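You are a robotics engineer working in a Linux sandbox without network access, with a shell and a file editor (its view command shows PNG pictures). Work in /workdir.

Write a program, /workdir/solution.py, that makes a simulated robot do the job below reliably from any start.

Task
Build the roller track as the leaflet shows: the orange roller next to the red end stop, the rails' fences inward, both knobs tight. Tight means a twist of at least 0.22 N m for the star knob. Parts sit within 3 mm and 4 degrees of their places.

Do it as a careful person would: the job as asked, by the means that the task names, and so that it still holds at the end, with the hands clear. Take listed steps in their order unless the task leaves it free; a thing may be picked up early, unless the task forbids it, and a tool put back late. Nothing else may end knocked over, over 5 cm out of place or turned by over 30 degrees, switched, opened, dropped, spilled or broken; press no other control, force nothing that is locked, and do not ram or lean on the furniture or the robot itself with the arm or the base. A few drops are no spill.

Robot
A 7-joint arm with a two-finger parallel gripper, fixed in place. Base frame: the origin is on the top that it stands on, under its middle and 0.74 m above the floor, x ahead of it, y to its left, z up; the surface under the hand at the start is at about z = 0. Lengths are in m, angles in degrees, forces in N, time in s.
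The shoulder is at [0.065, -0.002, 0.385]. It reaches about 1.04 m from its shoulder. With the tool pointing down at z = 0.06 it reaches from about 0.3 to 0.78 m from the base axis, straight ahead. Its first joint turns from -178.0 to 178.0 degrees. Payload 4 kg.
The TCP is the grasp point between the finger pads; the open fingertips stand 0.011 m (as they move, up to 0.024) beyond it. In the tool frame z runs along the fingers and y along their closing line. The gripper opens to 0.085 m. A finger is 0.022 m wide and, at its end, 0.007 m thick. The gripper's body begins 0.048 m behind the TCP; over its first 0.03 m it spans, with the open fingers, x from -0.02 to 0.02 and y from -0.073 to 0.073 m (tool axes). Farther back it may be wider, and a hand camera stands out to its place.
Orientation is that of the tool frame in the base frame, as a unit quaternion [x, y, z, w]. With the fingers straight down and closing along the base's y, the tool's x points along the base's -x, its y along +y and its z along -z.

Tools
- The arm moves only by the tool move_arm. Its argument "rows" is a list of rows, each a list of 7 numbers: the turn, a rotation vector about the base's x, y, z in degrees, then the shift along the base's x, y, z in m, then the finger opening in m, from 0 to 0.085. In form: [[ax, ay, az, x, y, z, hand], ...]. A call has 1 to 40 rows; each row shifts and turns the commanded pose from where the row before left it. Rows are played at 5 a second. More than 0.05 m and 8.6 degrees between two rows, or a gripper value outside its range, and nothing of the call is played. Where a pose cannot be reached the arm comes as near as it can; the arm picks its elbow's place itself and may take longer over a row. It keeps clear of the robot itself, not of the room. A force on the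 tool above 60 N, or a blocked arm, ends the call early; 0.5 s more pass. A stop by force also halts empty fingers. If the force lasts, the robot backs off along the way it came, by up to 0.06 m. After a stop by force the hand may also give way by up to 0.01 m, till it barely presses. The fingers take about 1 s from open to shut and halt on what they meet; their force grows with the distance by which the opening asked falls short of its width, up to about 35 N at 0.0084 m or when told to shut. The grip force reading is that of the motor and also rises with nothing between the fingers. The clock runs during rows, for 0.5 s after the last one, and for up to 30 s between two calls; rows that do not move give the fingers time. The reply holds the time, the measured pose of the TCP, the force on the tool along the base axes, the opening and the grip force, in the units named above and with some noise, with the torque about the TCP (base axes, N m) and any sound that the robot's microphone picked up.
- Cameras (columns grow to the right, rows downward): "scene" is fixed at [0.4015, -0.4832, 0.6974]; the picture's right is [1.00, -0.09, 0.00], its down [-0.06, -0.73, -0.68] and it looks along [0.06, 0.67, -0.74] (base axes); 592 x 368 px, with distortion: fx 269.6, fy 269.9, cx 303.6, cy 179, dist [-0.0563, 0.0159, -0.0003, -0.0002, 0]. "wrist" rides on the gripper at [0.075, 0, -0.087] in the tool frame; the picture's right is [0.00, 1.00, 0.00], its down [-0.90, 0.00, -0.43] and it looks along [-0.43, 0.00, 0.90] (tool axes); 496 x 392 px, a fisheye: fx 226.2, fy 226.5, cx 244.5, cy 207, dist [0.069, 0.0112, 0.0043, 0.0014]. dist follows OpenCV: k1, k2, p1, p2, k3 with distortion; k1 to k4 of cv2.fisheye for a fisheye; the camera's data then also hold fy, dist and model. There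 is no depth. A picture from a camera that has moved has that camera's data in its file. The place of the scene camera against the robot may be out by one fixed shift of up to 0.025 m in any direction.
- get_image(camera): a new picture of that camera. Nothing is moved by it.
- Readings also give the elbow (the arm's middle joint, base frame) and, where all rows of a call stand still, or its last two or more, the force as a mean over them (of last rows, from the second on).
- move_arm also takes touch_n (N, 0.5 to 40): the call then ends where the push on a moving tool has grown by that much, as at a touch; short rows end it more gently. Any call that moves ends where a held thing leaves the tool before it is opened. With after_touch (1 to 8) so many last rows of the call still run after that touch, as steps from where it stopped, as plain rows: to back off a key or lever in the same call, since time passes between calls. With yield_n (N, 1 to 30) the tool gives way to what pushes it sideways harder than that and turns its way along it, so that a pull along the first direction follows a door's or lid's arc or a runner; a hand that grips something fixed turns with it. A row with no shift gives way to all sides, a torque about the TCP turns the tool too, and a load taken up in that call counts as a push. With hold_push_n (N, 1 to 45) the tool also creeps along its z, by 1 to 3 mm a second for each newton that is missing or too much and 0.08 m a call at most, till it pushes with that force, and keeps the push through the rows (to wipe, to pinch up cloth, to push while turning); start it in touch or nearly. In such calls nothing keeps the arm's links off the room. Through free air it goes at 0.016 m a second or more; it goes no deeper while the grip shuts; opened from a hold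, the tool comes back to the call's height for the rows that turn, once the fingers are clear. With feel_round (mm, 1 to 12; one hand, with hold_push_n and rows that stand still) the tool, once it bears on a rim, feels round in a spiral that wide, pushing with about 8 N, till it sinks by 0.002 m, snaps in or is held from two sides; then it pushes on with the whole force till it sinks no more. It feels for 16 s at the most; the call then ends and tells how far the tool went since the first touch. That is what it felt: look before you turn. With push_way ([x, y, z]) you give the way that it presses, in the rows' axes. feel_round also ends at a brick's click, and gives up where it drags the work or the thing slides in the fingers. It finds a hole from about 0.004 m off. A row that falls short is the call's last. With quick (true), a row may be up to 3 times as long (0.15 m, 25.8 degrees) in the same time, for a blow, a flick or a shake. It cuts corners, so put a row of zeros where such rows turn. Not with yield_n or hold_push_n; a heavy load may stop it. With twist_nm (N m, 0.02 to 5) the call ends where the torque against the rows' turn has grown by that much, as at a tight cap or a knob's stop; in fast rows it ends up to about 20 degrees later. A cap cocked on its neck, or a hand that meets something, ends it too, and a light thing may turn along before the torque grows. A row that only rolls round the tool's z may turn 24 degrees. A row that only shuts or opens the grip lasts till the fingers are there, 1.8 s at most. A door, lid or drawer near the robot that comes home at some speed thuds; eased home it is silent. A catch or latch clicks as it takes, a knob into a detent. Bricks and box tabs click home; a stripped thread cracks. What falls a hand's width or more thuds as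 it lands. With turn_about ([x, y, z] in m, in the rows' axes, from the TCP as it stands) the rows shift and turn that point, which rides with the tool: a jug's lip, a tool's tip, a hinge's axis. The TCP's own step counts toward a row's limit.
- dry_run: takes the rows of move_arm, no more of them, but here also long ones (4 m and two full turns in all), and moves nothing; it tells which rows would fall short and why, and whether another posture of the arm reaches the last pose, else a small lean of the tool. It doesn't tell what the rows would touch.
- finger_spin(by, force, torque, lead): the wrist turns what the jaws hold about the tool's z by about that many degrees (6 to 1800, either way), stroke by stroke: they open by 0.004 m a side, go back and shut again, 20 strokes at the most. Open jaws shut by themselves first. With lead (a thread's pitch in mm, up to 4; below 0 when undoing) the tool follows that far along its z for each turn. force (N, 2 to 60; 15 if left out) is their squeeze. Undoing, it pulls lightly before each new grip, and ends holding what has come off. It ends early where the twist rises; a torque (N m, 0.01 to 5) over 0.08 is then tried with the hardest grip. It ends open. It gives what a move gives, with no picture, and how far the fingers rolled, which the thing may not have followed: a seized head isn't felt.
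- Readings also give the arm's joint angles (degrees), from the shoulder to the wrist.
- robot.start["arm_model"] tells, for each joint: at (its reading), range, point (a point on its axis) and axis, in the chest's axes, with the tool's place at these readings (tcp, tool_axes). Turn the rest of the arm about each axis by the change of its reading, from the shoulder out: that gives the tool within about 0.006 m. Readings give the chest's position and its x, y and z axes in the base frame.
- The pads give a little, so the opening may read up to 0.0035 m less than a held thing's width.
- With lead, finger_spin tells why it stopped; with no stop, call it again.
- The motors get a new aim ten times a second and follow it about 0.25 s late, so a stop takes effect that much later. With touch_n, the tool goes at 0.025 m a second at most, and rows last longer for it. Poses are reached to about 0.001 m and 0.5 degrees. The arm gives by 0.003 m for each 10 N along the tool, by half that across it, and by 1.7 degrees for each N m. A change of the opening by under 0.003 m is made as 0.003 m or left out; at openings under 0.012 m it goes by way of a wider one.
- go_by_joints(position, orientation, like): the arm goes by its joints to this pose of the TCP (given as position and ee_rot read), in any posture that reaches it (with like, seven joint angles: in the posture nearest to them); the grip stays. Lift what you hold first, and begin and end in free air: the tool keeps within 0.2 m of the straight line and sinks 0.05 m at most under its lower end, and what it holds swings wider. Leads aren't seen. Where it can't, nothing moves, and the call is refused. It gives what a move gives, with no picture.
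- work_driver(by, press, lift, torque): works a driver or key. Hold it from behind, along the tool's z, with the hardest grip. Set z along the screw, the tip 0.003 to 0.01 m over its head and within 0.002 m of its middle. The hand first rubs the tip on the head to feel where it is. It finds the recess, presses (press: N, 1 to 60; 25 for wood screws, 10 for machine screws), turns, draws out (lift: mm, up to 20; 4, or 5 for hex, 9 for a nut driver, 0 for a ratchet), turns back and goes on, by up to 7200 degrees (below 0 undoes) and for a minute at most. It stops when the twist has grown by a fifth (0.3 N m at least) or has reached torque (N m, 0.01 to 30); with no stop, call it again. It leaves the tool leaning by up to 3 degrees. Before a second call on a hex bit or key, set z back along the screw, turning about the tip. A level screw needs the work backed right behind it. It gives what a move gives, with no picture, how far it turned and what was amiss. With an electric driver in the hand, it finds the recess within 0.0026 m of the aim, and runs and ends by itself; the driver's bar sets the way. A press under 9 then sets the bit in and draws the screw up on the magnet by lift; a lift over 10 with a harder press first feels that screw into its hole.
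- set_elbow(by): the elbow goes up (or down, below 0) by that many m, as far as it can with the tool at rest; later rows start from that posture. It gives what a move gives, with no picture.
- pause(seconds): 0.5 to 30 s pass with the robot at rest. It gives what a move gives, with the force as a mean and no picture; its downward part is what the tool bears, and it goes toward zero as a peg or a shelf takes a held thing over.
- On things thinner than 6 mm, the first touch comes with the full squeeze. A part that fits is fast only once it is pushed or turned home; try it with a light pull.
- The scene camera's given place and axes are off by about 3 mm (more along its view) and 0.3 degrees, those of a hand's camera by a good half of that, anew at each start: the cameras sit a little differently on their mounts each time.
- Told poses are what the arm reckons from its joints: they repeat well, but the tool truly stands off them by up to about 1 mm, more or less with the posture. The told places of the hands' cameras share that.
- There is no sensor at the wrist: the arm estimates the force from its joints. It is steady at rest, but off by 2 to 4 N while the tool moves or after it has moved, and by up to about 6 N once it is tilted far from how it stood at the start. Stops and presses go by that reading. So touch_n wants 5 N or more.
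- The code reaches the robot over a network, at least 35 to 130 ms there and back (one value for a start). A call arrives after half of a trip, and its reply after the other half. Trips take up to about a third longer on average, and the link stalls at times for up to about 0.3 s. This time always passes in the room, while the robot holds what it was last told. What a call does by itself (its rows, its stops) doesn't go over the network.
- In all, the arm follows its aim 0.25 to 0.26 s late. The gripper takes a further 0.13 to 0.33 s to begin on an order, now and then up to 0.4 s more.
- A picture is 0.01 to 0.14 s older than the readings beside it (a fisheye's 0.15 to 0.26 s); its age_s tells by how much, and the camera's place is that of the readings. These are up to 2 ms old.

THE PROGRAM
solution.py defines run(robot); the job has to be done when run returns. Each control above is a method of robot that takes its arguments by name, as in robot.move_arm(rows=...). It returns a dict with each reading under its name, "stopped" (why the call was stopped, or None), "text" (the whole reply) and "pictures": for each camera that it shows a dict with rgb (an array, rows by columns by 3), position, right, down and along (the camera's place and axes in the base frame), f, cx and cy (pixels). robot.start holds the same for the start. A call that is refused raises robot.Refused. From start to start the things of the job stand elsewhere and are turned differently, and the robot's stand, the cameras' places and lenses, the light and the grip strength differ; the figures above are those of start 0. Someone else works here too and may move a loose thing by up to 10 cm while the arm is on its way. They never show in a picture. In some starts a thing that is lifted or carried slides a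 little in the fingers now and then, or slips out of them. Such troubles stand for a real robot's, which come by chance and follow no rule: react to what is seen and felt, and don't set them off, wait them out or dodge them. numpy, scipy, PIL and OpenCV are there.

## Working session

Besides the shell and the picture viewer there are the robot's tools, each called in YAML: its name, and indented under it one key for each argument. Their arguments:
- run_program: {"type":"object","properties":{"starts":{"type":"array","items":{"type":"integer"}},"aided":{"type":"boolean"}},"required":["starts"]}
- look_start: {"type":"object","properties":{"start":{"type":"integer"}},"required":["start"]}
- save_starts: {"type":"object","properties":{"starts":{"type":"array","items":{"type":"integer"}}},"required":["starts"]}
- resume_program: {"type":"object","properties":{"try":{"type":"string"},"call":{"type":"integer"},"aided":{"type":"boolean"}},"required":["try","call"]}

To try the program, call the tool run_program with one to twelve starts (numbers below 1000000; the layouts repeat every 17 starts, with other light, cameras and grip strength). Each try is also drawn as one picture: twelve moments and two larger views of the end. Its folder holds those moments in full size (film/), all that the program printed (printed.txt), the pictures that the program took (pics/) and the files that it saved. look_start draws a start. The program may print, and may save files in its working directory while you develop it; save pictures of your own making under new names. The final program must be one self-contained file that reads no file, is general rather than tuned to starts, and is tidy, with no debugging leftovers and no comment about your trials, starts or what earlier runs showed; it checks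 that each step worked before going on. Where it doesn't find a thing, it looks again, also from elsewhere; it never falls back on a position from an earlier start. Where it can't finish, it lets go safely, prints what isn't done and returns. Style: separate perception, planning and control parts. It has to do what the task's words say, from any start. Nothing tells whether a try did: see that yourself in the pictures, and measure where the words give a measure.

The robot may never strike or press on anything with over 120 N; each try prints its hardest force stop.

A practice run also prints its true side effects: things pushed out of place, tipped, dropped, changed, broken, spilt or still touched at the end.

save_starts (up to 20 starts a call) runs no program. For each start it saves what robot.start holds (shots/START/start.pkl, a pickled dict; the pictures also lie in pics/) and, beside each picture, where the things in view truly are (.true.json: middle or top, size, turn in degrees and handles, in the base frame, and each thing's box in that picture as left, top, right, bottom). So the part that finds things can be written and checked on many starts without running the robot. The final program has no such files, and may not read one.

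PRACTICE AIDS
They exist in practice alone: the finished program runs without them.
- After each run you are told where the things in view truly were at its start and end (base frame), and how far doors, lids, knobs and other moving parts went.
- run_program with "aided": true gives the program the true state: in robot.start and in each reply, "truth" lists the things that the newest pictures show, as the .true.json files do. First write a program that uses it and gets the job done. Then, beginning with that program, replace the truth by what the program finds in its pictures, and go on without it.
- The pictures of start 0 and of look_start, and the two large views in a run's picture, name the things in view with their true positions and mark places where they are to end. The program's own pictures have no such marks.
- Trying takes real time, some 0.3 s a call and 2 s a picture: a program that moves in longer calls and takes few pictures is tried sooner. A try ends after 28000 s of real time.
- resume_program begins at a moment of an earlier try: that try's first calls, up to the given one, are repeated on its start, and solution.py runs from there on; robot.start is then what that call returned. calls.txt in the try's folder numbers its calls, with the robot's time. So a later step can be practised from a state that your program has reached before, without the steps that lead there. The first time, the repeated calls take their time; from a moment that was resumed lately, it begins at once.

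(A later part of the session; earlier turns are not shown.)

```bash
cd /workdir && cat src/3_planning.py
```

```text
# ======================================================================================
# Planning: reach, clearance, grips and routes
# ======================================================================================

SHOULDER = np.array([0.06, 0.0, 0.385])
WRIST_LENGTH = 0.3095
NEAREST, FARTHEST = 0.25, 0.712  # of the wrist from the shoulder
MOST_SWIVEL = 150
DOWN = pose(roll=180)

FLOOR = 0.004  # the hand keeps this far above the bench, so that it misses the rack too
BERTH = {"leaflet": 0.012, "stand": 0.006}
GRIP_GAP, ROUTE_GAP = 0.002, 0.02
APPROACH, LIFT = 0.10, 0.045


def upright(x=0.0, y=0.0, z=0.0, yaw=0.0, pitch=0.0, roll=0.0):
    """A tool pose with the fingers down and the camera toward yaw; pitch leans the wrist that way too."""
    return pose(x, y, z, yaw, pitch, roll) @ DOWN


def backed(tool, distance):
    return tool @ pose(z=-distance)


def raised(tool, height):
    return shifted(tool, height * UP)


def turned(tool, centre, angle):
    """The tool pose after a turn about the upright line through centre."""
    return pose(*centre, yaw=angle) @ shifted(tool, -centre)


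def posture_of(tool):
    """The wrist's azimuth and radius about the shoulder, the TCP's height, and the hand's swivel, pitch and roll."""
    yaw, roll, pitch = Rotation.from_matrix((tool @ DOWN)[:3, :3]).as_euler("ZXY", degrees=True)
    x, y, _ = tool[:3, 3] - WRIST_LENGTH * tool[:3, 2] - SHOULDER
    azimuth = np.degrees(np.arctan2(y, x))
    return np.array([azimuth, np.hypot(x, y), tool[2, 3], wrap(yaw - azimuth), pitch, roll])


def tool_in(posture):
    azimuth, radius, height, swivel, pitch, roll = posture
    tool = upright(yaw=azimuth + swivel, pitch=pitch, roll=roll)
    tool[:3, 3] = SHOULDER + transform(pose(yaw=azimuth), [radius, 0, 0]) + WRIST_LENGTH * tool[:3, 2]
    tool[2, 3] = height
    return tool


def in_reach(tool, give=0.0):
    wrist = tool[:3, 3] - WRIST_LENGTH * tool[:3, 2] - SHOULDER
    return np.hypot(*wrist[:2]) > NEAREST - give and np.linalg.norm(wrist) < FARTHEST + give


def strain(tool):
    """How awkward a pose is for the arm, in degrees of lean; inf where it is out of reach."""
    swivel = abs(posture_of(tool)[3])
    if not in_reach(tool) or swivel > MOST_SWIVEL:
        return np.inf
    return np.degrees(np.arccos(np.clip(-tool[2, 2], -1, 1))) + swivel / 30 + max(0, swivel - 110) / 3


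@lru_cache(maxsize=64)
def hand_points(opening, spacing):
    return make_hand(opening).shell(spacing)


def clearance(tools, points, obstacles):
    """The least room that points of the tool frame have at any of the tool poses."""
    swept = np.vstack([transform(tool, points) for tool in tools])
    return min([swept[:, 2].min() - FLOOR] + [body.distance(swept).min() - BERTH.get(body.kind, 0) for body in obstacles])


def plan_route(start, goal, winding, opening, load, obstacles):
    """Tool poses that rise, swing round the shoulder and sink to the goal, as low as is clear; None if no way is.

    winding is the last joint's angle, and load the held part, posed in the tool frame.
    """
    first, last = posture_of(start), posture_of(goal)
    first[3] = winding + wrap(first[3] - winding)
    points = hand_points(round(opening, 3), 0.015)
    if load:
        points = np.vstack([points, transform(load.pose, load.shell(0.01))])
    count = int(np.max(np.abs(last - first) / [4, 0.03, np.inf, 7, 5, 5])) + 2
    shares = np.linspace(0, 1, count)
    detours = itertools.product(np.arange(0, 0.28, 0.03), (0, 0.04, 0.08, 0.12, -0.04))
    for rise, bulge in sorted(detours, key=lambda detour: detour[0] + 0.6 * abs(detour[1])):
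        postures = first + np.outer(shares, last - first)
        postures[:, 1] += bulge * np.sin(np.pi * shares)
        postures[:, 2] = max(first[2], last[2]) + rise
        swing = [tool_in(posture) for posture in postures]
        if all(in_reach(tool, 0.012) for tool in swing[1:]) and clearance(swing, points, obstacles) > ROUTE_GAP:
            return swing + [goal]
    return None


def pinch(point, width, depth, yaw=0.0, pitch=0.0, roll=0.0):
    """The tool pose at which the fingertips, shut on that width, stand depth beyond the point."""
    return upright(*point, yaw, pitch, roll) @ pose(z=depth - fingertip(width))


def depth_for(drop, pitch):
    """The depth at which the lowest corner of a pitched fingertip is drop below the point."""
    return (drop - 0.011 * abs(np.sin(np.radians(pitch)))) / np.cos(np.radians(pitch))


def knob_pinch(yaw, pitch):
    return pinch([0, 0, KNOB_TOP - 0.002], KNOB_WIDTH, depth_for(0.0105, pitch), yaw, pitch)


# A hold lists the tool poses, in a part's frame, that give one and the same grip on it, and what that grip costs.
Hold = namedtuple("Hold", "tools cost")
ROLLER_HOLDS = [Hold([pinch([0, 0, 0], 2 * ROLLER_RADIUS, depth, yaw, pitch, roll)
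                      for yaw in (0, 180) for roll in sorted(range(-21, 22, 3), key=abs)], cost)
                for depth, cost in ((0.010, 0), (0.006, 6)) for pitch in (0, 5, -5, 10, -10, 15, -15, 20, 25)]
RAIL_HOLDS = [Hold([pinch([along, FENCE_LINE, FENCE_TOP - 0.005], RAIL_PLATE, depth_for(0.0095, pitch), yaw, pitch)], 600 * abs(along))
              for along in (0, -0.02, 0.02) for yaw in (0, 180) for pitch in range(-24, 25, 3)]
KNOB_HOLDS = [Hold([knob_pinch(yaw, pitch) for yaw in range(0, 360, 60)], 0) for pitch in range(-12, 31, 3)]

# For each kind: its holds, the width that is gripped, the openings for taking and for letting go, and from where,
# in its seat's axes, the camera shows both the held part and the seat.
Handling = namedtuple("Handling", "holds width ready release lookout")
ROLLER_HANDLING = Handling(ROLLER_HOLDS, 2 * ROLLER_RADIUS, 0.044, 0.040, [0, 0, 0.04])
HANDLING = {
    "steel roller": ROLLER_HANDLING,
    "orange roller": ROLLER_HANDLING,
    "rail": Handling(RAIL_HOLDS, RAIL_PLATE, 0.022, 0.014, [0, -0.045, 0.05]),
    "knob": Handling(KNOB_HOLDS, KNOB_WIDTH, 0.05, 0.049, [0, 0, 0.028]),
}
FIRST_TURN = 60

# grasp is the tool's pose in the part's frame as it takes the part, put its pose in the seat's frame as it lets go,
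# and held the part's pose in the tool frame.
Transfer = namedtuple("Transfer", "cost part seat grasp put held")


def accessible(tool, widths, obstacles):
    """Whether the hand, at each of those openings, has room there, on the way in, and for lifting."""
    tools = [tool, backed(tool, 0.02), backed(tool, 0.05), backed(tool, APPROACH), raised(tool, LIFT)]
    points = np.vstack([hand_points(width, 0.006) for width in widths])
    return all(in_reach(each, 0.008) for each in tools) and all(clearance([each], points, obstacles) > GRIP_GAP for each in tools)


def easiest(tools, place, twists, widths, obstacles, limit):
    """The least strain below limit, with its tool pose, at which the hand gets at a place and can twist it."""
    options = [(max(strain(place @ pose(yaw=twist) @ tool) for twist in twists), index) for index, tool in enumerate(tools)]
    for cost, index in sorted(options):
        if cost < limit and all(accessible(place @ pose(yaw=twist) @ tools[index], widths, obstacles) for twist in twists):
            return cost, tools[index]
    return np.inf, None


def plan_transfer(part, seat, target, obstacles):
    """The easiest way to take the part and to put it at target, the pose of its seat; None if there is none."""
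    handling, best, limit = HANDLING[part.kind], None, np.inf
    twists = (0, -FIRST_TURN) if part.kind == "knob" else (0,)
    for hold in sorted(handling.holds, key=lambda hold: hold.cost + 100 * hold.tools[0][2, 2]):
        taking, grasp = easiest(hold.tools, part.pose, (0,), (handling.width, handling.ready), obstacles, limit - hold.cost)
        if grasp is not None:
            putting, put = easiest(hold.tools, target, twists, (handling.width, handling.release), obstacles, limit - hold.cost - taking)
            if put is not None:
                limit = hold.cost + taking + putting
                best = Transfer(limit, part, seat, grasp, put, inverse(hold.tools[0]))
    return best


def plan_next(parts, targets, obstacles):
    """The transfer to make first; targets gives the poses of the free seats that parts of one kind are to fill."""
    def plan(part, seat):
        return plan_transfer(part, seat, targets[seat], [body for body in obstacles if body is not part])

    seats = list(targets)
    if len(seats) == len(parts) == 2:
        pairings = [[plan(part, seat) for part, seat in zip(order, seats)] for order in (parts, parts[::-1])]
        plans = min(pairings, key=lambda plans: sum(each.cost if each else 1e3 for each in plans))
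    else:
        nearest_first = sorted(parts, key=lambda part: np.linalg.norm(part.position - targets[seats[0]][:3, 3]))
        plans = (plan(part, seat) for seat in seats for part in nearest_first)
    return next(filter(None, plans), None)


Strokes = namedtuple("Strokes", "pitch start end")


def outward(point):
    return np.degrees(np.arctan2(point[1] - SHOULDER[1], point[0] - SHOULDER[0]))


def plan_strokes(centre, obstacles):
    """The hand's pitch, and the yaws between which it turns a knob that is to end at centre; None if it can't."""
    points = np.vstack([hand_points(width, 0.006) for width in (KNOB_WIDTH, HANDLING["knob"].release)])
    yaws, options = outward(centre) + np.arange(120, -121, -10), []
    for pitch in (0, 8, 14, 18, 21, 25, 29):
        tools = [pose(*centre) @ knob_pinch(yaw, pitch) for yaw in yaws]
        runs, count = ndimage.label([in_reach(tool, 0.003) and clearance([tool], points, obstacles) > GRIP_GAP for tool in tools])
        for run in (yaws[runs == label] for label in range(1, count + 1)):
            span = (run[0] - run[-1]) // 60 * 60
            if span:
                options.append((span - 8 * pitch, Strokes(pitch, run.mean() + span / 2, run.mean() - span / 2)))
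        if options and options[-1][1].start - options[-1][1].end > 200:
            break
    return max(options)[1] if options else None
```

```bash
cd /workdir && cat src/4_control.py
```

```text
# ======================================================================================
# Control: the arm with its fingers and its camera, and the moves that seat the parts
# ======================================================================================

class Setback(Exception):
    """Something did not go as planned; the step may be tried again."""


def told_pose(state):
    result = pose(*state["position"])
    result[:3, :3] = Rotation.from_quat(state["ee_rot"]).as_matrix()
    return result


def leg(start, end):
    """The turn (a rotation vector) and the shift from one pose to another, in the base's axes."""
    return np.r_[Rotation.from_matrix(end[:3, :3] @ start[:3, :3].T).as_rotvec(degrees=True), end[:3, 3] - start[:3, 3]]


class Arm:
    """Moves the tool through poses and keeps track of what it holds."""

    ROW_SHIFT, ROW_TURN, QUICK_TURN, CALL_ROWS = 0.045, 8.4, 16.5, 40
    TOUCH = {"touch_n": 7.0}
    PRESS = {"hold_push_n": 7.0, "push_way": [0.0, 0.0, -1.0]}

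    def __init__(self, robot):
        self.robot, self.state = robot, robot.start
        self.mount, self.bias = None, np.eye(4)
        self.aim, self.asked = self.tool, WIDE_OPEN  # the pose and the opening that the arm was last told
        self.load = None  # the held part, posed in the tool frame

    @property
    def tool(self):
        return told_pose(self.state) @ self.bias

    @property
    def opening(self):
        return self.state["grip_width"]

    @property
    def carried(self):
        return self.load.at(self.tool @ self.load.pose)

    def play(self, path, **guards):
        """Goes through the tool poses, and tells whether it was stopped early."""
        rows, longest_turn = [], self.QUICK_TURN if guards.get("quick") else self.ROW_TURN
        for step in map(leg, [self.aim] + path[:-1], path):
            count = int(max(np.linalg.norm(step[:3]) / longest_turn, np.linalg.norm(step[3:]) / self.ROW_SHIFT)) + 1
            rows += [(step / count).tolist() + [self.asked]] * count
        for first in range(0, len(rows), self.CALL_ROWS):
            self.state = self.robot.move_arm(rows=rows[first:first + self.CALL_ROWS], **guards)
            if self.state["stopped"]:
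                break
        stopped = bool(self.state["stopped"])
        self.aim = self.tool if stopped or "hold_push_n" in guards else path[-1]
        self.check_load()
        return stopped

    def check_load(self):
        if self.load and self.opening < 0.6 * HANDLING[self.load.kind].width:
            kind, self.load = self.load.kind, None
            raise Setback(f"the {kind} slipped out of the fingers")

    def rest(self, seconds=0.5):
        self.state = self.robot.pause(seconds=seconds)
        self.check_load()

    def follow(self, path, **guards):
        """Goes through tool poses that lie in free air."""
        stopped, self.aim = self.play(path, **guards), self.tool
        if stopped:
            self.rest(1.0)
        if stopped or np.linalg.norm(self.tool[:3, 3] - path[-1][:3, 3]) > 0.012:
            raise Setback("the arm was held up on its way")

    def travel(self, goal, obstacles):
        route = plan_route(self.tool, goal, self.state["joint angles"][6], max(self.opening, self.asked), self.load, obstacles)
        if route is None:
            raise Setback("no clear way was found")
        self.follow(route)

    def feel_to(self, goal):
        """Goes slowly toward the goal till it touches something, and tells how far short of it the tool is."""
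        self.play([goal], **self.TOUCH)
        return np.linalg.norm(self.tool[:3, 3] - goal[:3, 3])

    def set_opening(self, opening):
        self.load, self.asked = None, opening
        self.play([self.aim])

    def shoot(self):
        """A picture of the hand's camera, taken at rest, and the tool's pose as told beside it."""
        self.rest()
        return self.robot.get_image(camera="wrist")["pictures"]["wrist"], told_pose(self.state)

    def look(self):
        picture, told = self.shoot()
        view = View(picture, self.opening, self.mount)
        self.bias, self.aim = inverse(told) @ view.tool, view.tool
        return view


def above(arm, goal):
    return arm.tool[2, 3] - goal[2, 3]


def lay_roller(arm, goal):
    """Lowers the axles into their slots, and tells whether they got there."""
    arm.follow([raised(goal, 0.018)])
    arm.feel_to(raised(goal, -0.001))
    return above(arm, goal) < 0.003


def lay_rail(arm, goal):
    """Lowers the rail over its stud and onto its pins, and tells whether it lies on the beam."""
    arm.follow([raised(goal, 0.042), raised(goal, 0.032)])
    arm.follow([raised(goal, 0.021)])
    arm.feel_to(raised(goal, -0.001))
    if above(arm, goal) > 0.010:
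        arm.play([arm.aim] * 3, feel_round=3, **arm.PRESS)
    if 0.002 < above(arm, goal) < 0.010:
        stud = arm.carried.position
        arm.play([turned(arm.aim, stud, angle) for angle in (0, 0.8, 1.6, 0.8, 0, -0.8, -1.6, -0.8, 0)], **arm.PRESS)
    return above(arm, goal) < 0.002


def start_knob(arm, goal):
    """Lowers the knob over its stud and starts the thread, and tells whether it went on."""
    arm.follow([raised(goal, 0.019)])
    arm.feel_to(raised(goal, THREAD_LENGTH - 0.001))
    if above(arm, goal) > THREAD_LENGTH + 0.002:
        arm.play([arm.aim] * 3, feel_round=3, **arm.PRESS)
    if above(arm, goal) > THREAD_LENGTH + 0.002:
        return False
    arm.play([turned(arm.aim, arm.carried.position, angle) for angle in np.linspace(0, -FIRST_TURN, 9)], **arm.PRESS)
    return True


class Screwer:
    """Turns a knob down its stud stroke by stroke, and keeps track of the knob's axis, height and turn."""

    ALERT_TWIST, TIGHT_TWIST = 0.4, 0.6
    NUDGE = 4.0

    def __init__(self, arm, strokes, knob, bottom):
        self.arm, self.strokes, self.bottom = arm, strokes, bottom
        self.centre, self.yaw = knob.position.copy(), heading(knob.pose)
        self.yaw += self.way_back()
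        self.to_go = (self.centre[2] - bottom) / THREAD_PITCH * 360

    def way_back(self):
        """The widest turn back after which the fingers meet the knob's flats again."""
        return (self.strokes.start + 8 - self.yaw) // 60 * 60

    def tool_at(self, yaw):
        return pose(*self.centre) @ knob_pinch(yaw, self.strokes.pitch)

    def arc(self, end, step):
        return [self.tool_at(yaw) for yaw in np.linspace(self.yaw, end, int(abs(end - self.yaw) / step) + 2)[1:]]

    def recentre(self):
        """The shut fingers draw the hand onto the knob's axis along their closing line."""
        closing = self.arm.tool[:2, 1]
        self.centre[:2] += closing * (closing @ (self.arm.tool - self.tool_at(self.yaw))[:2, 3])

    def turn(self, end, step=8.0, **guards):
        """Turns the gripped knob to that yaw, and tells whether it was stopped early."""
        stopped = self.arm.play(self.arc(end, step), **guards)
        middle = (self.yaw + end) / 2
        reached = middle + wrap(heading(self.arm.tool @ DOWN) - middle) if stopped else end
        self.to_go -= self.yaw - reached
        self.centre[2], self.yaw = self.bottom + max(0, self.to_go) * THREAD_PITCH / 360, reached
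        return stopped

    def resists(self):
        """Turns on in small steps, and tells whether the knob resists as a tight one does."""
        twists = [0.0]
        while len(twists) < 7 and self.yaw > self.strokes.end - 2 * self.NUDGE:
            self.arm.rest()
            twists.append(self.arm.state["ft_torque"][2])
            prised = self.arm.opening > KNOB_WIDTH + 0.001
            if np.mean(twists[-2:]) > self.TIGHT_TWIST or prised and twists[-1] > self.TIGHT_TWIST:
                return True
            self.turn(self.yaw - self.NUDGE)
        return False

    def stroke(self):
        """Grips the knob and turns it as far as the arm can, and tells whether it got tight on the way."""
        self.arm.set_opening(0.0)
        if not KNOB_WIDTH - 0.003 < self.arm.opening < KNOB_WIDTH + 0.006:
            raise Setback("the fingers did not shut on the knob")
        self.recentre()
        while self.yaw > self.strokes.end + 1:
            far = self.to_go - (self.yaw - self.strokes.end) > 300
            if self.turn(self.strokes.end, 16 if far else 8, quick=bool(far), twist_nm=self.ALERT_TWIST) and self.resists():
                return True
        self.recentre()
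        return False

    def tighten(self):
        if self.arm.feel_to(self.tool_at(self.yaw)) > 0.003:
            raise Setback("the fingers met something on their way to the knob")
        while not self.stroke():
            if self.to_go < -720:
                raise Setback("the knob does not get tight")
            self.arm.set_opening(HANDLING["knob"].release)
            start = self.yaw + self.way_back()
            self.arm.follow(self.arc(start, 16), quick=True)
            self.yaw = start
```

```bash
cd /workdir && cat src/5_job.py; cat dev/build.sh; cat dev/trace.py; cat dev/lib.py; cat dev/tt.sh; ls dev; ls
```

```text
# ======================================================================================
# The job: what stands where, and the leaflet's steps
# ======================================================================================

Seat = namedtuple("Seat", "kind name x y z yaw")
SIDES = ((-1, "right"), (1, "left"))
SEATS = ([Seat("steel roller", f"steel roller {number + 1}", x, 0, AXLE_HEIGHT, 90) for number, x in enumerate(SLOTS[:-1])]
         + [Seat("orange roller", "orange roller", SLOTS[-1], 0, AXLE_HEIGHT, 90)]
         + [Seat("rail", side + " rail", 0, sign * STUD_LINE, BEAM_TOP, 90 - 90 * sign) for sign, side in SIDES]
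         + [Seat("knob", side + " knob", 0, sign * STUD_LINE, BEAM_TOP + RAIL_PLATE, 0) for sign, side in SIDES])

# The wrist's azimuths and radius for each round of looking over the bench; a later round is for what is still missing.
SURVEYS = (((75, 35, -5, -45, -85), 0.30), ((-65, -25, 15, 55, 95), 0.42), ((125, 60, 0, -60, -115), 0.34))
SURVEY_HEIGHT, SURVEY_PITCH = 0.32, -15


class Bench:
    """What is known to stand where."""

    def __init__(self):
        self.frame, self.leaflet = None, None
        self.loose = []
        self.fitted = {}  # for each filled seat, its part's pose in the frame's axes

    def seated(self, seat):
        return MODELS[seat.kind].at(self.frame.pose @ self.fitted[seat])

    def bodies(self, but=None):
        known = [STAND, self.frame, self.leaflet] + self.loose + [self.seated(seat) for seat in self.fitted if seat != but]
        return [body for body in known if body and body is not but]

    def free_seats(self, kind):
        return [seat for seat in SEATS if seat.kind == kind and seat not in self.fitted]

    def parts(self, kind):
        return [part for part in self.loose if part.kind == kind]

    def target(self, seat):
        """Where the seat's part is to be. A knob is set on so that its first turn passes the arm's outward direction."""
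        place = self.frame.pose @ pose(seat.x, seat.y, seat.z, seat.yaw)
        return pose(*place[:3, 3], outward(place[:3, 3]) + FIRST_TURN / 2) if seat.kind == "knob" else place

    def missing(self):
        """The kinds of which fewer are known than the job has."""
        return [kind for kind, body in (("frame", self.frame), ("leaflet", self.leaflet)) if body is None] + [
            kind for kind in HANDLING if len(self.parts(kind)) < len(self.free_seats(kind))]

    def take_stock(self, views):
        """Finds the loose parts anew, and the frame and the leaflet where they aren't known."""
        mosaic, self.loose = Mosaic(views), []
        if self.frame and not self.locate_frame(clearest(views, self.frame, [])) and not self.fitted:
            self.frame = None
        self.frame = self.frame or next(iter(search(mosaic, "frame", 1, self.bodies())), None)
        self.leaflet = self.leaflet or next(iter(search(mosaic, "leaflet", 1, self.bodies())), None)
        for kind in ("orange roller", "rail", "knob", "steel roller"):
            if self.free_seats(kind):
                self.loose += search(mosaic, kind, len(self.free_seats(kind)), self.bodies())

    def locate_frame(self, view, others=()):
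        """Fits the frame, with the rails that are on it, to the view, and tells whether it was seen."""
        rails = [self.fitted[seat] for seat in self.fitted if seat.kind == "rail"]
        around = [body for body in self.bodies(but=self.frame) if body.kind != "rail" or body in self.loose]
        found = fit(joined(FRAME, RAIL, rails).at(self.frame.pose), [view], around + list(others), [0.004, 0.004, 0.002, 0.2, 0.2, 1])
        if found.support > LOOKS["frame"].least:
            self.frame = FRAME.at(pose(*found.body.position, heading(found.body.pose)))
        return found.support > LOOKS["frame"].least

    def confirm(self, part, view):
        """The loose part as the view shows it. It is struck off where the view doesn't show it."""
        self.loose.remove(part)
        found = refit(part, view, self.bodies(), reach=14)
        if found.support < LOOKS[part.kind].least:
            raise Setback(f"the {part.kind} is not where it was seen")
        self.loose.append(found.body)
        return found.body

    def inspect(self, seat, place, view):
        """The part at about that place as the view shows it (None: not seen). If it sits in the seat, it counts as fitted."""
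        self.fitted.pop(seat, None)
        part = MODELS[seat.kind].at(place)
        self.locate_frame(view, [part])
        found = fit(part, [view], self.bodies(), LOOKS[seat.kind].settled)
        if found.support < 0.4:
            return None
        target = self.target(seat)
        if seat.kind == "knob":
            height = np.clip(found.body.position[2] - target[2, 3], 0, THREAD_LENGTH)
            target = pose(*raised(target, height)[:3, 3], heading(found.body.pose))
        ends = np.outer([-0.8, 0.8], [part.bounds.half[0], 0, 0])
        miss = transform(found.body.pose, ends) - transform(target, ends)
        if np.abs(miss[:, :2]).max() < 0.004 and miss[:, 2].max() < 0.005:
            self.fitted[seat] = inverse(self.frame.pose) @ target
        return found.body


class Job:
    """Carries out the leaflet's steps, and checks each before going on."""

    TRIES = 5

    def __init__(self, robot):
        self.arm, self.bench = Arm(robot), Bench()
        self.origin = None  # the tool pose at which the held part was taken
        self.tight = set()

    def survey(self, kind):
        """Looks over the bench, from ever more places, till the frame, the leaflet and all of that kind are found."""
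        arm, shots = self.arm, []
        arm.asked = WIDE_OPEN
        for azimuths, radius in SURVEYS:
            here = posture_of(arm.tool)[0]
            for azimuth in azimuths[::1 if abs(azimuths[0] - here) < abs(azimuths[-1] - here) else -1]:
                arm.travel(tool_in([azimuth, radius, SURVEY_HEIGHT, 0, SURVEY_PITCH, 0]), self.bench.bodies())
                shots.append(arm.shoot())
            arm.mount = arm.mount or calibrate(shots)
            self.bench.take_stock([View(picture, WIDE_OPEN, arm.mount) for picture, _ in shots])
            if not {"frame", "leaflet", kind} & set(self.bench.missing()):
                return

    def take(self, transfer):
        arm, bench, part = self.arm, self.bench, transfer.part
        handling = HANDLING[part.kind]
        arm.asked = handling.ready
        arm.travel(backed(part.pose @ transfer.grasp, APPROACH), bench.bodies())
        part = bench.confirm(part, arm.look())
        arm.follow([backed(part.pose @ transfer.grasp, 0.035)])
        part = bench.confirm(part, arm.look())
        bench.loose.remove(part)
        if arm.feel_to(part.pose @ transfer.grasp) > 0.003:
            raise Setback(f"the fingers met something on their way to the {part.kind}")
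        arm.set_opening(0.0)
        if abs(arm.opening - handling.width) > min(0.003, handling.width / 2):
            raise Setback(f"the fingers did not shut on the {part.kind}")
        # The pads centre and square the part; the rest of the tool's miss stays in the grip.
        miss = offset(transfer.held, inverse(arm.tool) @ part.pose @ transfer.grasp @ transfer.held)
        arm.load, self.origin = part.at(nudged(transfer.held, miss * [1, 0, 1, 0, 1, 0])), arm.tool
        arm.follow([raised(arm.tool, LIFT)])

    def aim(self, transfer):
        """Sees how the part sits in the fingers and where its seat is, and returns the tool pose that joins them."""
        arm, bench, seat = self.arm, self.bench, transfer.seat

        def tool_for(place):
            return place @ transfer.put @ transfer.held @ inverse(arm.load.pose)

        arm.travel(tool_for(bench.target(seat) @ pose(*HANDLING[seat.kind].lookout)), bench.bodies())
        view = arm.look()
        if not bench.locate_frame(view, [arm.carried]):
            raise Setback("the frame is not where it was seen")
        found = fit_held(arm.carried, view, bench.bodies())
        if found.support < LOOKS[seat.kind].least:
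            raise Setback(f"the {seat.kind} does not sit in the fingers as it should")
        arm.load = arm.load.at(inverse(view.tool) @ found.body.pose)
        return tool_for(bench.target(seat))

    def put(self, transfer):
        arm, seat = self.arm, transfer.seat
        lower = {"rail": lay_rail, "knob": start_knob}.get(seat.kind, lay_roller)
        for _ in range(3):
            goal = self.aim(transfer)
            if lower(arm, goal):
                break
            arm.follow([raised(goal, 0.03)])
        else:
            raise Setback(f"the {seat.name} does not go into its seat")
        self.leave(seat, arm.carried.pose @ inverse(transfer.put @ transfer.held))

    def leave(self, seat, place):
        """Lets go of the part at that place, draws back, and looks whether it sits in its seat."""
        arm, bench = self.arm, self.bench
        arm.set_opening(HANDLING[seat.kind].release)
        arm.follow([backed(arm.tool, 0.04)])
        arm.asked = WIDE_OPEN
        for distance in (0.015, 0.025, 0.02):
            arm.follow([backed(arm.tool, distance)])
            found = bench.inspect(seat, place, arm.look())
            if seat in bench.fitted:
                return
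        bench.loose += [found] if found else []
        raise Setback(f"the {seat.name} is not to be seen in its seat")

    def fit_next(self, kind):
        bench = self.bench
        if kind in bench.missing() or bench.frame is None:
            self.survey(kind)
        if bench.frame is None or not bench.parts(kind):
            raise Setback(f"no {kind if bench.frame else 'frame'} was found")
        transfer = plan_next(bench.parts(kind), {seat: bench.target(seat) for seat in bench.free_seats(kind)}, bench.bodies())
        if transfer is None:
            raise Setback(f"the hand can't get at the {kind}")
        self.take(transfer)
        self.put(transfer)

    def tighten(self, seat):
        arm, bench = self.arm, self.bench
        home = bench.target(seat)[:3, 3]
        strokes = plan_strokes(home, bench.bodies(but=seat))
        if strokes is None:
            raise Setback(f"the hand can't turn the {seat.name}")
        screwer = Screwer(arm, strokes, bench.seated(seat), home[2])
        arm.asked = HANDLING["knob"].release
        arm.travel(backed(screwer.tool_at(screwer.yaw), 0.03), bench.bodies())
        try:
            screwer.tighten()
        finally:
            self.leave(seat, pose(*screwer.centre, screwer.yaw))
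        if bench.seated(seat).position[2] - bench.target(seat)[2, 3] > 0.002:
            raise Setback(f"the {seat.name} resists before it is down on its rail")
        self.tight.add(seat)

    def let_go(self):
        """Puts a held part back where it was taken, and draws the open hand away."""
        arm = self.arm
        if arm.load:
            part = arm.load
            try:
                arm.travel(raised(self.origin, LIFT), self.bench.bodies())
                arm.feel_to(self.origin)
            except Setback:
                pass
            arm.set_opening(HANDLING[part.kind].ready)
        elif arm.asked == 0:
            arm.set_opening(min(WIDE_OPEN, arm.opening + 0.012))
        arm.play([raised(arm.tool, np.clip(0.16 - arm.tool[2, 3], 0, 0.06))])

    def insist(self, step, *arguments):
        """Tries a step till it works; the last setback is passed on."""
        for attempt in range(self.TRIES):
            try:
                return step(*arguments)
            except Setback as setback:
                print("Setback:", setback)
                self.let_go()
                if attempt == self.TRIES - 1:
                    raise

    def undone(self):
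        return [seat.name + " not fitted" if seat not in self.bench.fitted else seat.name + " not tight"
                for seat in SEATS if seat not in self.bench.fitted or seat.kind == "knob" and seat not in self.tight]

    def build(self):
        for seat in SEATS:
            self.insist(self.fit_next, seat.kind)
            for knob in [seat for seat in self.bench.fitted if seat.kind == "knob" and seat not in self.tight]:
                self.insist(self.tighten, knob)
        self.arm.follow([raised(self.arm.tool, 0.1)])


def run(robot):
    job = Job(robot)
    try:
        job.build()
    except Setback as setback:
        print("Stopped:", setback)
    print("Not done: " + ", ".join(job.undone()) if job.undone() else "The roller track is built.")
cd /workdir; if [ "$1" = final ]; then cat src/[1-5]*.py > solution.py; else cat src/[1-5]*.py dev/trace.py > solution.py; fi; python3 -m py_compile solution.py && wc -l solution.py


# ---- development trace (not part of the final file) ----
import pickle, sys, time, traceback
_T = {'lines': [], 'views': [], 'fits': [], 'truth': [], 'n': 0, 'state': None}
np.set_printoptions(precision=2, suppress=True, linewidth=220)
def _log(*a): _T['lines'].append(' '.join(str(x) for x in a))
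def _mm(o): return np.r_[o[:3] * 1000, o[3:]]
class _Robot:
    def __init__(s, r): s.r = r; s.start = r.start; s.Refused = r.Refused
    def __getattr__(s, name):
        def call(**k):
            out = getattr(s.r, name)(**k); _T['n'] += 1
            if out.get('truth'): _T['truth'].append((_T['n'], out['truth']))
            if 'position' in out:
                _T['state'] = out; who = [f.name for f in traceback.extract_stack()[-6:-1] if f.name not in ('play', '_pl', 'insist', 'run', 'build', 'fit_next')]
                extra = [l for l in out['text'].split('\n') if l.split(':')[0] not in ('time', 'position', 'ee_rot', 'force', 'mean force', 'ft_torque', 'grip_width', 'grip_force', 'joint angles', 'elbow', 'chest position', 'chest axes', "joints allow a turn about the tool's z of")]
                p = posture_of(told_pose(out))
                _log(f"#{_T['n']} {out['time']:.1f} {'.'.join(who)} {len(k.get('rows', []))}", [x for x in k if x not in ('rows', 'seconds', 'push_way') and k[x]] or '', out['position'], 'y%.1f p%.1f r%.1f' % (wrap(p[0] + p[3]), p[4], p[5]), 'F', out['force'], 'T', out['ft_torque'], 'g', out['grip_width'], out['grip_force'], 'J', [int(j) for j in out['joint angles']], *[e.replace('the force on the tool changed by as much as was asked', 'touch').split('; the commanded')[0] for e in extra])
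            return out
        return call
_View_init = View.__init__
def _vi(self, picture, opening, mount):
    _View_init(self, picture, opening, mount); self.number = len(_T['views']); _T['views'].append((picture, opening, tuple(mount), _T['n']))
View.__init__ = _vi
_fit = fit
def fit(body, views, others, slack, reach=10):
    r = _fit(body, views, others, slack, reach); who = [f.name for f in traceback.extract_stack()[-5:-1]]
    if body.kind != 'fingers':
        _T['fits'].append((views[0].number, body.kind, body.pose, r.body.pose, [(o.kind, o.pose) for o in others], list(slack), reach, r.support, who))
        if 'search' not in who: _log(f"    fit{len(_T['fits']) - 1} v{views[0].number} {who[-2]}.{who[-1]} {body.kind} s{r.support:.2f} n{r.seen} moved", _mm(offset(body.pose, r.body.pose)), 'at', np.round(r.body.position * 1000, 1), round(heading(r.body.pose), 1))
    return r
_play = Arm.play
def _pl(self, path, **g):
    r = _play(self, path, **g)
    _T['lines'][-1] += ' miss ' + str(np.round(np.r_[leg(path[-1], self.tool)[3:] * 1000, leg(path[-1], self.tool)[:3]], 1)); return r
Arm.play = _pl
_stock = Bench.take_stock
def _ts(self, views):
    t = time.process_time(); _stock(self, views); _log('    stock %.1fs' % (time.process_time() - t), [(b.kind, *np.round(b.position, 3).tolist(), round(heading(b.pose))) for b in self.bodies()[1:]], 'missing', self.missing())
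Bench.take_stock = _ts
_print = print
def print(*a): _log('PRINT', *a); _print(*a)
_run = run
def run(robot):
    t = time.time()
    try: _run(_Robot(robot))
    except Exception: _log(traceback.format_exc()); raise
    finally:
        _log('real time', time.time() - t, 'cpu', time.process_time())
        open('trace.txt', 'w').write('\n'.join(_T['lines']) + '\n'); pickle.dump({k: _T[k] for k in ('views', 'fits', 'truth')}, open('trace.pkl', 'wb'))
import glob, pickle, json, sys, time
for _f in sorted(glob.glob('/workdir/src/[1-9]*.py')): exec(compile(open(_f).read(), _f, 'exec'))
np.set_printoptions(precision=2, suppress=True, linewidth=200)
def tool_of(r):
    T = np.eye(4); T[:3,:3] = Rotation.from_quat(r['ee_rot']).as_matrix(); T[:3,3] = r['position']; return T
M0 = np.eye(4); M0[:3,3] = .07506, 0, -.08727; M0[:3,:3] = Rotation.from_euler('ZYX', [90, 0, -25.48], degrees=True).as_matrix()
def mkview(l, r, err=np.zeros(3)):
    v = View(r['pictures']['wrist'], l['grip_width'], Mount(M0, np.asarray(err))); v.rgb = r['pictures']['wrist']['rgb']; return v
def oldlog(run, err=np.zeros(3)):
    return {n: mkview(l, r, err) for n, l, r in pickle.load(open(run + '/log.pkl', 'rb')) if 'wrist' in r['pictures']}
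def shot(i, err=np.zeros(3)):
    d = pickle.load(open(f'/workdir/shots/{i}/start.pkl', 'rb')); return mkview(d, d, err)
def draw(view, bodies, others=(), sc=2, hand=False, im=None):
    if im is None: im = cv2.resize(view.rgb, None, fx=sc, fy=sc, interpolation=cv2.INTER_CUBIC)
    for b in bodies:
        p = Probes(view, b, [o for o in list(bodies) + list(others) if o is not b], 2.0)
        if not len(p.pixels): continue
        m, f = p.peaks()
        for uv, mm, ff in zip(p.pixels, m, f):
            c = (0, 255, 0) if ff and abs(mm) < 0.8 else (255, 0, 255) if ff else (255, 0, 0)
            cv2.circle(im, tuple(np.rint(((uv + .5) * sc - .5) * 16).astype(int).tolist()), 14, c, -1, cv2.LINE_AA, 4)
    if hand:
        X, Y = np.meshgrid(np.arange(496.), np.arange(392.)); d, m = cast([view.hand], view.eye, view.rays(np.stack([X, Y], -1).reshape(-1, 2)))
        mk = cv2.resize(np.isfinite(d).reshape(392, 496).astype(np.uint8), None, fx=sc, fy=sc, interpolation=cv2.INTER_NEAREST)
        im[cv2.morphologyEx(mk, cv2.MORPH_GRADIENT, np.ones((2, 2))) > 0] = (0, 255, 255)
    return im
def sheet(name, ims, cols):
    ims = list(ims)
    while len(ims) % cols: ims.append(ims[0] * 0)
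    cv2.imwrite(name, np.vstack([np.hstack(ims[r:r + cols]) for r in range(0, len(ims), cols)])[..., ::-1])
def mm(o): return np.r_[o[:3] * 1000, o[3:]]
def refine_dims(make, dims, items, free, sigma=0.002, rounds=3, bias=True):
    """items: list of (view, pose, others, slack, extra) ; jointly fits dims and per-item poses"""
    dims = dict(dims); items = [list(i) for i in items]; cur = [i[1] for i in items]
    for _ in range(rounds):
        n = len(free); N = n + 6 * len(items); A = np.zeros((N, N)); b = np.zeros(N)
        for k, (v, T0, others, slack, extra) in enumerate(items):
            body = make(*extra, dims).at(cur[k]); p = Probes(v, body, others, 2.5)
            if len(p.index) < 5: continue
            m, f = p.peaks(); J = np.zeros((len(m), N)); J[:, n + 6 * k:n + 6 * k + 6] = p.levers
            for j, key in enumerate(free):
                d2 = dict(dims); d2[key] += 1e-6; loc = make(*extra, d2).at(cur[k]).edges(v.eye)[0]
                if len(loc) != len(body.edges(v.eye)[0]): continue
                J[:, j] = ((v.project(transform(cur[k], loc[p.index]))[0] - p.pixels) * p.across).sum(1) / 1e-6
            w = f / (1 + (m / 0.7) ** 2); A += (J.T * w) @ J; b += (J.T * w) @ m
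            s = slice(n + 6 * k, n + 6 * k + 6); A[s, s] += np.diag(np.array(slack, float) ** -2); b[s] -= offset(T0, cur[k]) / np.array(slack, float) ** 2
        A[:n, :n] += np.eye(n) / sigma ** 2; A += np.eye(N) * 1e-6
        x = np.linalg.solve(A, b)
        for j, key in enumerate(free): dims[key] += x[j]
        cur = [nudged(c, x[n + 6 * k:n + 6 * k + 6]) for k, c in enumerate(cur)]
    sd = np.sqrt(np.diag(np.linalg.inv(A)))[:n]
    print(' '.join(f'{k}={dims[k]*1000:.2f}({s*1000:.2f})' for k, s in zip(free, sd)))
    return dims, cur
def truth(i):
    T={}
    for j in range(i%17,57,17):
        for f in glob.glob(f'/workdir/shots/{j}/pics/*.true.json'):
            for t in json.load(open(f))['things']:
                k={'track frame':'frame','guide rail':'rail','star knob':'knob','brake roller':'orange roller'}.get(t['name'],t['name'])
                c=np.array(t['centre'][:2]); y=t['yaw']
                if k=='leaflet': y+=90; c=c-0.092*np.array([np.cos(np.radians(y)),np.sin(np.radians(y))])
                if 'roller' in k: y+=90
                if not any(np.hypot(*(c-o[:2]))<.01 for o in T.get(k,[])): T.setdefault(k,[]).append(np.r_[c,y])
    return T
def surveylog(run):
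    L=pickle.load(open(run+'/log.pkl','rb')); m=calibrate([(r['pictures']['wrist'],tool_of(l)) for n,l,r in L]); V=[]
    for n,l,r in L: v=View(r['pictures']['wrist'],l['grip_width'],m); v.rgb=r['pictures']['wrist']['rgb']; V.append(v)
    return V,m
class Trace:
    def __init__(s, run):
        s.d = pickle.load(open(glob.glob(f'/workdir/runs/{run}*/trace.pkl')[0], 'rb')); s.fits = s.d['fits']; s.cache = {}
    def view(s, n):
        if n not in s.cache:
            p, o, m, _ = s.d['views'][n]; v = View(p, o, Mount(*m)); v.rgb = p['rgb']; s.cache[n] = v
        return s.cache[n]
    def body(s, kind, P): return {**MODELS, 'stand': STAND, 'rack': RACK}[kind].at(P)
    def case(s, k):
        n, kind, guess, res, others, slack, reach, sup, who = s.fits[k]
        return s.view(n), s.body(kind, guess), s.body(kind, res), [s.body(*o) for o in others], slack, reach
    def pic(s, k, sc=2, body=None):
        v, g, r, o, _, _ = s.case(k); im = draw(v, [body or r], o, sc)
        cv2.putText(im, f'fit{k} {s.fits[k][1]} {s.fits[k][7]:.2f}', (5, 22), 0, .7, (255, 255, 255), 2); return im
def oldframepic(t,k,sc=2):
    v,g,r,o,_,_=t.case(k); rails=[pose(0,s*STUD_LINE,BEAM_TOP,90-90*s) for s in (-1,1)]
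    return t.pic(k,sc,joined(FRAME,RAIL,rails).at(r.pose))
# compact trace: tt.sh run from to
sed -n "$2,$3p" /workdir/runs/$1/trace.txt | sed 's/ J \[[^]]*\]//; s/stops so far: [0-9]*, the hardest at [0-9]* N//; s/stopped in row/stop/; s/the torque against the turn grew by as much as was asked/TW/' | grep -v "survey\|shoot.rest" | cut -c1-${4:-190}
base.py
build.sh
cam.py
lib.py
logm.py
mont.py
p1.py
survey_run.py
t1.py
t10.py
t11.py
t12.py
t13.py
t2.py
t20.py
t3.py
t4.py
t5.py
t6.py
t7.py
t8.py
t9.py
trace.py
tt.sh
v1.py
v2.py
v3.py
v4.py
v5.py
v6.py
__pycache__
dev
m1.png
m2.png
m3.png
m4.png
pics
runs
shots
solution.py
src
start0
```

View /workdir/start0/pics/000_scene.png

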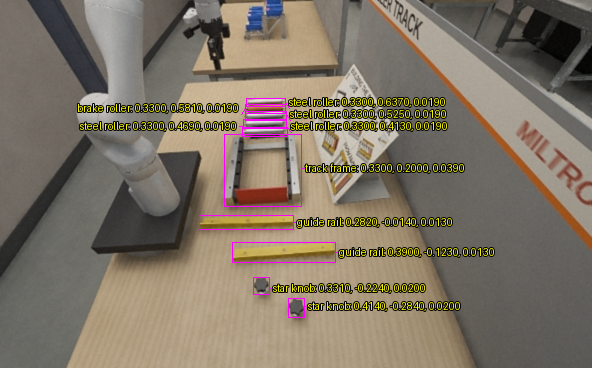

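```bash
cd /workdir && ls runs | tail -30; ls runs/015_start111; grep -n "Screwer\|tighten" runs/015_start111/trace.txt | head -5; grep -n "PRINT" runs/015_start*/trace.txt; cat dev/v4.py; cat dev/p1.py
```

```text
010_start22
010_start23
010_start25
010_start28
010_start29
010_start30
010_start31
010_start32
010_start33
010_start34
011_start0
012_start0
013_start0
013_start5
014_start0
014_start15
014_start4
014_start5
015_start103
015_start104
015_start105
015_start108
015_start109
015_start110
015_start111
015_start112
015_start113
015_start114
015_start115
015_start116
calls.txt
film
film.png
pics
printed.txt
solution.py
trace.pkl
trace.txt
194:#174 267.7 tighten.travel.follow 10  [0.2298, 0.1594, 0.1356] y73.1 p8.1 r0.2 F [-1.4, -0.1, 0.1] T [-0.16, -0.34, 0.12] g 0.0492 0.1 J [21, 35, -34, 137, 49, 29, -26] miss [ 0.  -0.6  0.2 -0.1  0.2  0.4]
195:#175 269.5 tighten.tighten.feel_to 1 ['touch_n'] [0.2283, 0.1561, 0.1057] y72.5 p7.8 r-0.1 F [-0.6, 0.6, 1.1] T [-0.26, -0.19, 0.15] g 0.0492 0.0 J [28, 39, -24, 139, 59, 21, -35] miss [-0.2  0.1  0.   0.2 -0.2 -0.2]
196:#176 271.3 tighten.stroke.set_opening 1  [0.2287, 0.1559, 0.1059] y72.6 p7.8 r-0.2 F [0.9, 0.2, 1.3] T [-0.24, -0.27, 0.15] g 0.0324 19.5 J [28, 39, -24, 139, 59, 21, -35] miss [ 0.2 -0.1  0.2  0.1 -0.3 -0.1]
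197:#177 273.1 tighten.stroke.turn 6 ['quick', 'twist_nm'] [0.2321, 0.1489, 0.1057] y-17.8 p7.6 r-0.3 F [5.9, -9.5, 2.7] T [-0.55, -0.22, 0.14] g 0.0324 19.7 J [22, 36, -13, 142, 21, 6, -72] miss [ 2.4 -4.4  0.  -0.4 -0.3 -0.5]
198:#178 274.7 tighten.tighten.set_opening 1  [0.2321, 0.1488, 0.1057] y-18.0 p7.6 r-0.3 F [-1.0, 2.5, 1.1] T [-0.37, -0.03, 0.16] g 0.0496 0.1 J [22, 36, -13, 142, 21, 6, -72] miss [ 2.4 -4.5  0.  -0.4 -0.3 -0.6]
runs/015_start103/trace.txt:368:PRINT Setback: the knob does not get tight
runs/015_start103/trace.txt:386:PRINT The roller track is built.
runs/015_start104/trace.txt:231:PRINT Setback: the knob does not get tight
runs/015_start104/trace.txt:339:PRINT The roller track is built.
runs/015_start105/trace.txt:228:PRINT Setback: the knob does not get tight
runs/015_start105/trace.txt:282:PRINT Setback: the knob does not get tight
runs/015_start105/trace.txt:397:PRINT Setback: the knob does not get tight
runs/015_start105/trace.txt:507:PRINT Setback: the right knob is not to be seen in its seat
runs/015_start108/trace.txt:386:PRINT Setback: the knob does not get tight
runs/015_start108/trace.txt:421:PRINT The roller track is built.
runs/015_start109/trace.txt:178:PRINT Setback: the knob slipped out of the fingers
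runs/015_start109/trace.txt:383:PRINT The roller track is built.
runs/015_start110/trace.txt:236:PRINT Setback: the knob does not get tight
runs/015_start110/trace.txt:340:PRINT Setback: the knob does not get tight
runs/015_start110/trace.txt:362:PRINT The roller track is built.
runs/015_start111/trace.txt:268:PRINT Setback: the knob does not get tight
runs/015_start111/trace.txt:364:PRINT Setback: the frame is not where it was seen
runs/015_start111/trace.txt:394:PRINT Setback: the frame is not where it was seen
runs/015_start111/trace.txt:425:PRINT Setback: the knob does not sit in the fingers as it should
runs/015_start111/trace.txt:495:PRINT Setback: the knob does not get tight
runs/015_start111/trace.txt:531:PRINT Setback: the knob does not get tight
runs/015_start111/trace.txt:605:PRINT Setback: the left knob is not to be seen in its seat
runs/015_start112/trace.txt:345:PRINT Setback: the knob does not get tight
runs/015_start112/trace.txt:378:PRINT The roller track is built.
runs/015_start113/trace.txt:302:PRINT Setback: the knob does not sit in the fingers as it should
runs/015_start113/trace.txt:377:PRINT Setback: the knob does not get tight
runs/015_start113/trace.txt:413:PRINT The roller track is built.
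runs/015_start114/trace.txt:137:PRINT Setback: the rail does not sit in the fingers as it should
runs/015_start114/trace.txt:169:PRINT Setback: the rail is not where it was seen
runs/015_start114/trace.txt:267:PRINT Setback: no rail was found
runs/015_start114/trace.txt:296:PRINT Setback: the rail is not where it was seen
runs/015_start114/trace.txt:325:PRINT Setback: the rail is not where it was seen
runs/015_start114/trace.txt:354:PRINT Setback: the rail is not where it was seen
runs/015_start114/trace.txt:392:PRINT Setback: no rail was found
runs/015_start114/trace.txt:394:PRINT Stopped: no rail was found
runs/015_start114/trace.txt:395:PRINT Not done: left rail not fitted, right knob not fitted, left knob not fitted
runs/015_start115/trace.txt:257:PRINT Setback: the knob does not get tight
runs/015_start115/trace.txt:362:PRINT The roller track is built.
runs/015_start116/trace.txt:319:PRINT The roller track is built.
import re,glob
for f in sorted(glob.glob('/workdir/runs/01[45]_*/trace.txt')):
    tot=None; y=None; out=[]; done=False
    for l in open(f):
        if not l.startswith('#'): continue
        m=re.search(r' y(-?[\d.]+) p',l); ny=float(m.group(1)); who=l.split()[2]
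        if 'start_knob' in who and 'hold_push_n' in l and 'feel_round' not in l: tot=0; done=False
        if tot is not None and not done and who.endswith('.turn'):
            tot+=(y-ny+5)%360-5
            g=float(re.search(r' g ([\d.]+)',l).group(1)); T=float(re.search(r'T \[[^,]*, [^,]*, ([^\]]*)\]',l).group(1))
            if g>0.033 or (T>0.75 and 'resists' in who): out.append(round(tot)); done=True
        y=ny
    print(f.split('/')[-2],out)
exec(open('dev/lib.py').read())
def bench_of(i):
    T=truth(i); b=Bench(); x,y,a=T['frame'][0]; b.frame=FRAME.at(pose(x,y,0,a)); x,y,a=T['leaflet'][0]; b.leaflet=LEAFLET.at(pose(x,y,0,a))
    for k in HANDLING:
        for x,y,a in T[k]:
            b.loose.append(MODELS[k].at(pose(x,y,.019 if 'roller' in k else 0,a)@(pose(y=.00375) if k=='rail' else np.eye(4))))
    return b
def P(t): p=posture_of(t); return '(r%.2f s%d p%d r%d)'%(p[1],p[3],round(p[4]),round(p[5]))
if __name__=='__main__':
  for i in map(int,sys.argv[1:]) if len(sys.argv)>1 else range(17):
    b=bench_of(i); t0=time.time(); here=tool_in([-85,.3,.32,0,-15,0]); out=[]
    for s in SEATS:
        k=s.kind; tr=plan_next(b.parts(k),{q:b.target(q) for q in b.free_seats(k)},b.bodies())
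        if tr is None: out.append(k+' NONE'); break
        take=tr.part.pose@tr.grasp; put=b.target(tr.seat)@tr.put; H=HANDLING[k]
        r1=plan_route(here,backed(take,APPROACH),posture_of(here)[3],H.ready,None,b.bodies()); b.loose.remove(tr.part)
        lo=b.target(tr.seat)@pose(*H.lookout)@tr.put
        r2=plan_route(raised(take,LIFT),lo,posture_of(take)[3],H.width,tr.part.at(tr.held),b.bodies())
        o=f'{k[:2]} {P(take)}{P(put)} z'+('%.2f'%r1[0][2,3] if r1 else 'NOROUTE')+'/'+('%.2f'%r2[0][2,3] if r2 else 'NOROUTE')
        if k=='rail': o+=' x%.2f'%tr.grasp[0,3]
        b.fitted[tr.seat]=inverse(b.frame.pose)@b.target(tr.seat); here=backed(put,.07)
        if k=='knob':
            st=plan_strokes(b.target(tr.seat)[:3,3],b.bodies(but=tr.seat)); o+=' st p%d %d'%(st.pitch,st.start-st.end) if st else ' NOSTROKE'
        if k!='steel roller' or s==SEATS[3] or 'NO' in o: out.append(o)
    print(i,'%.0fs'%(time.time()-t0),' | '.join(out),flush=True)
```

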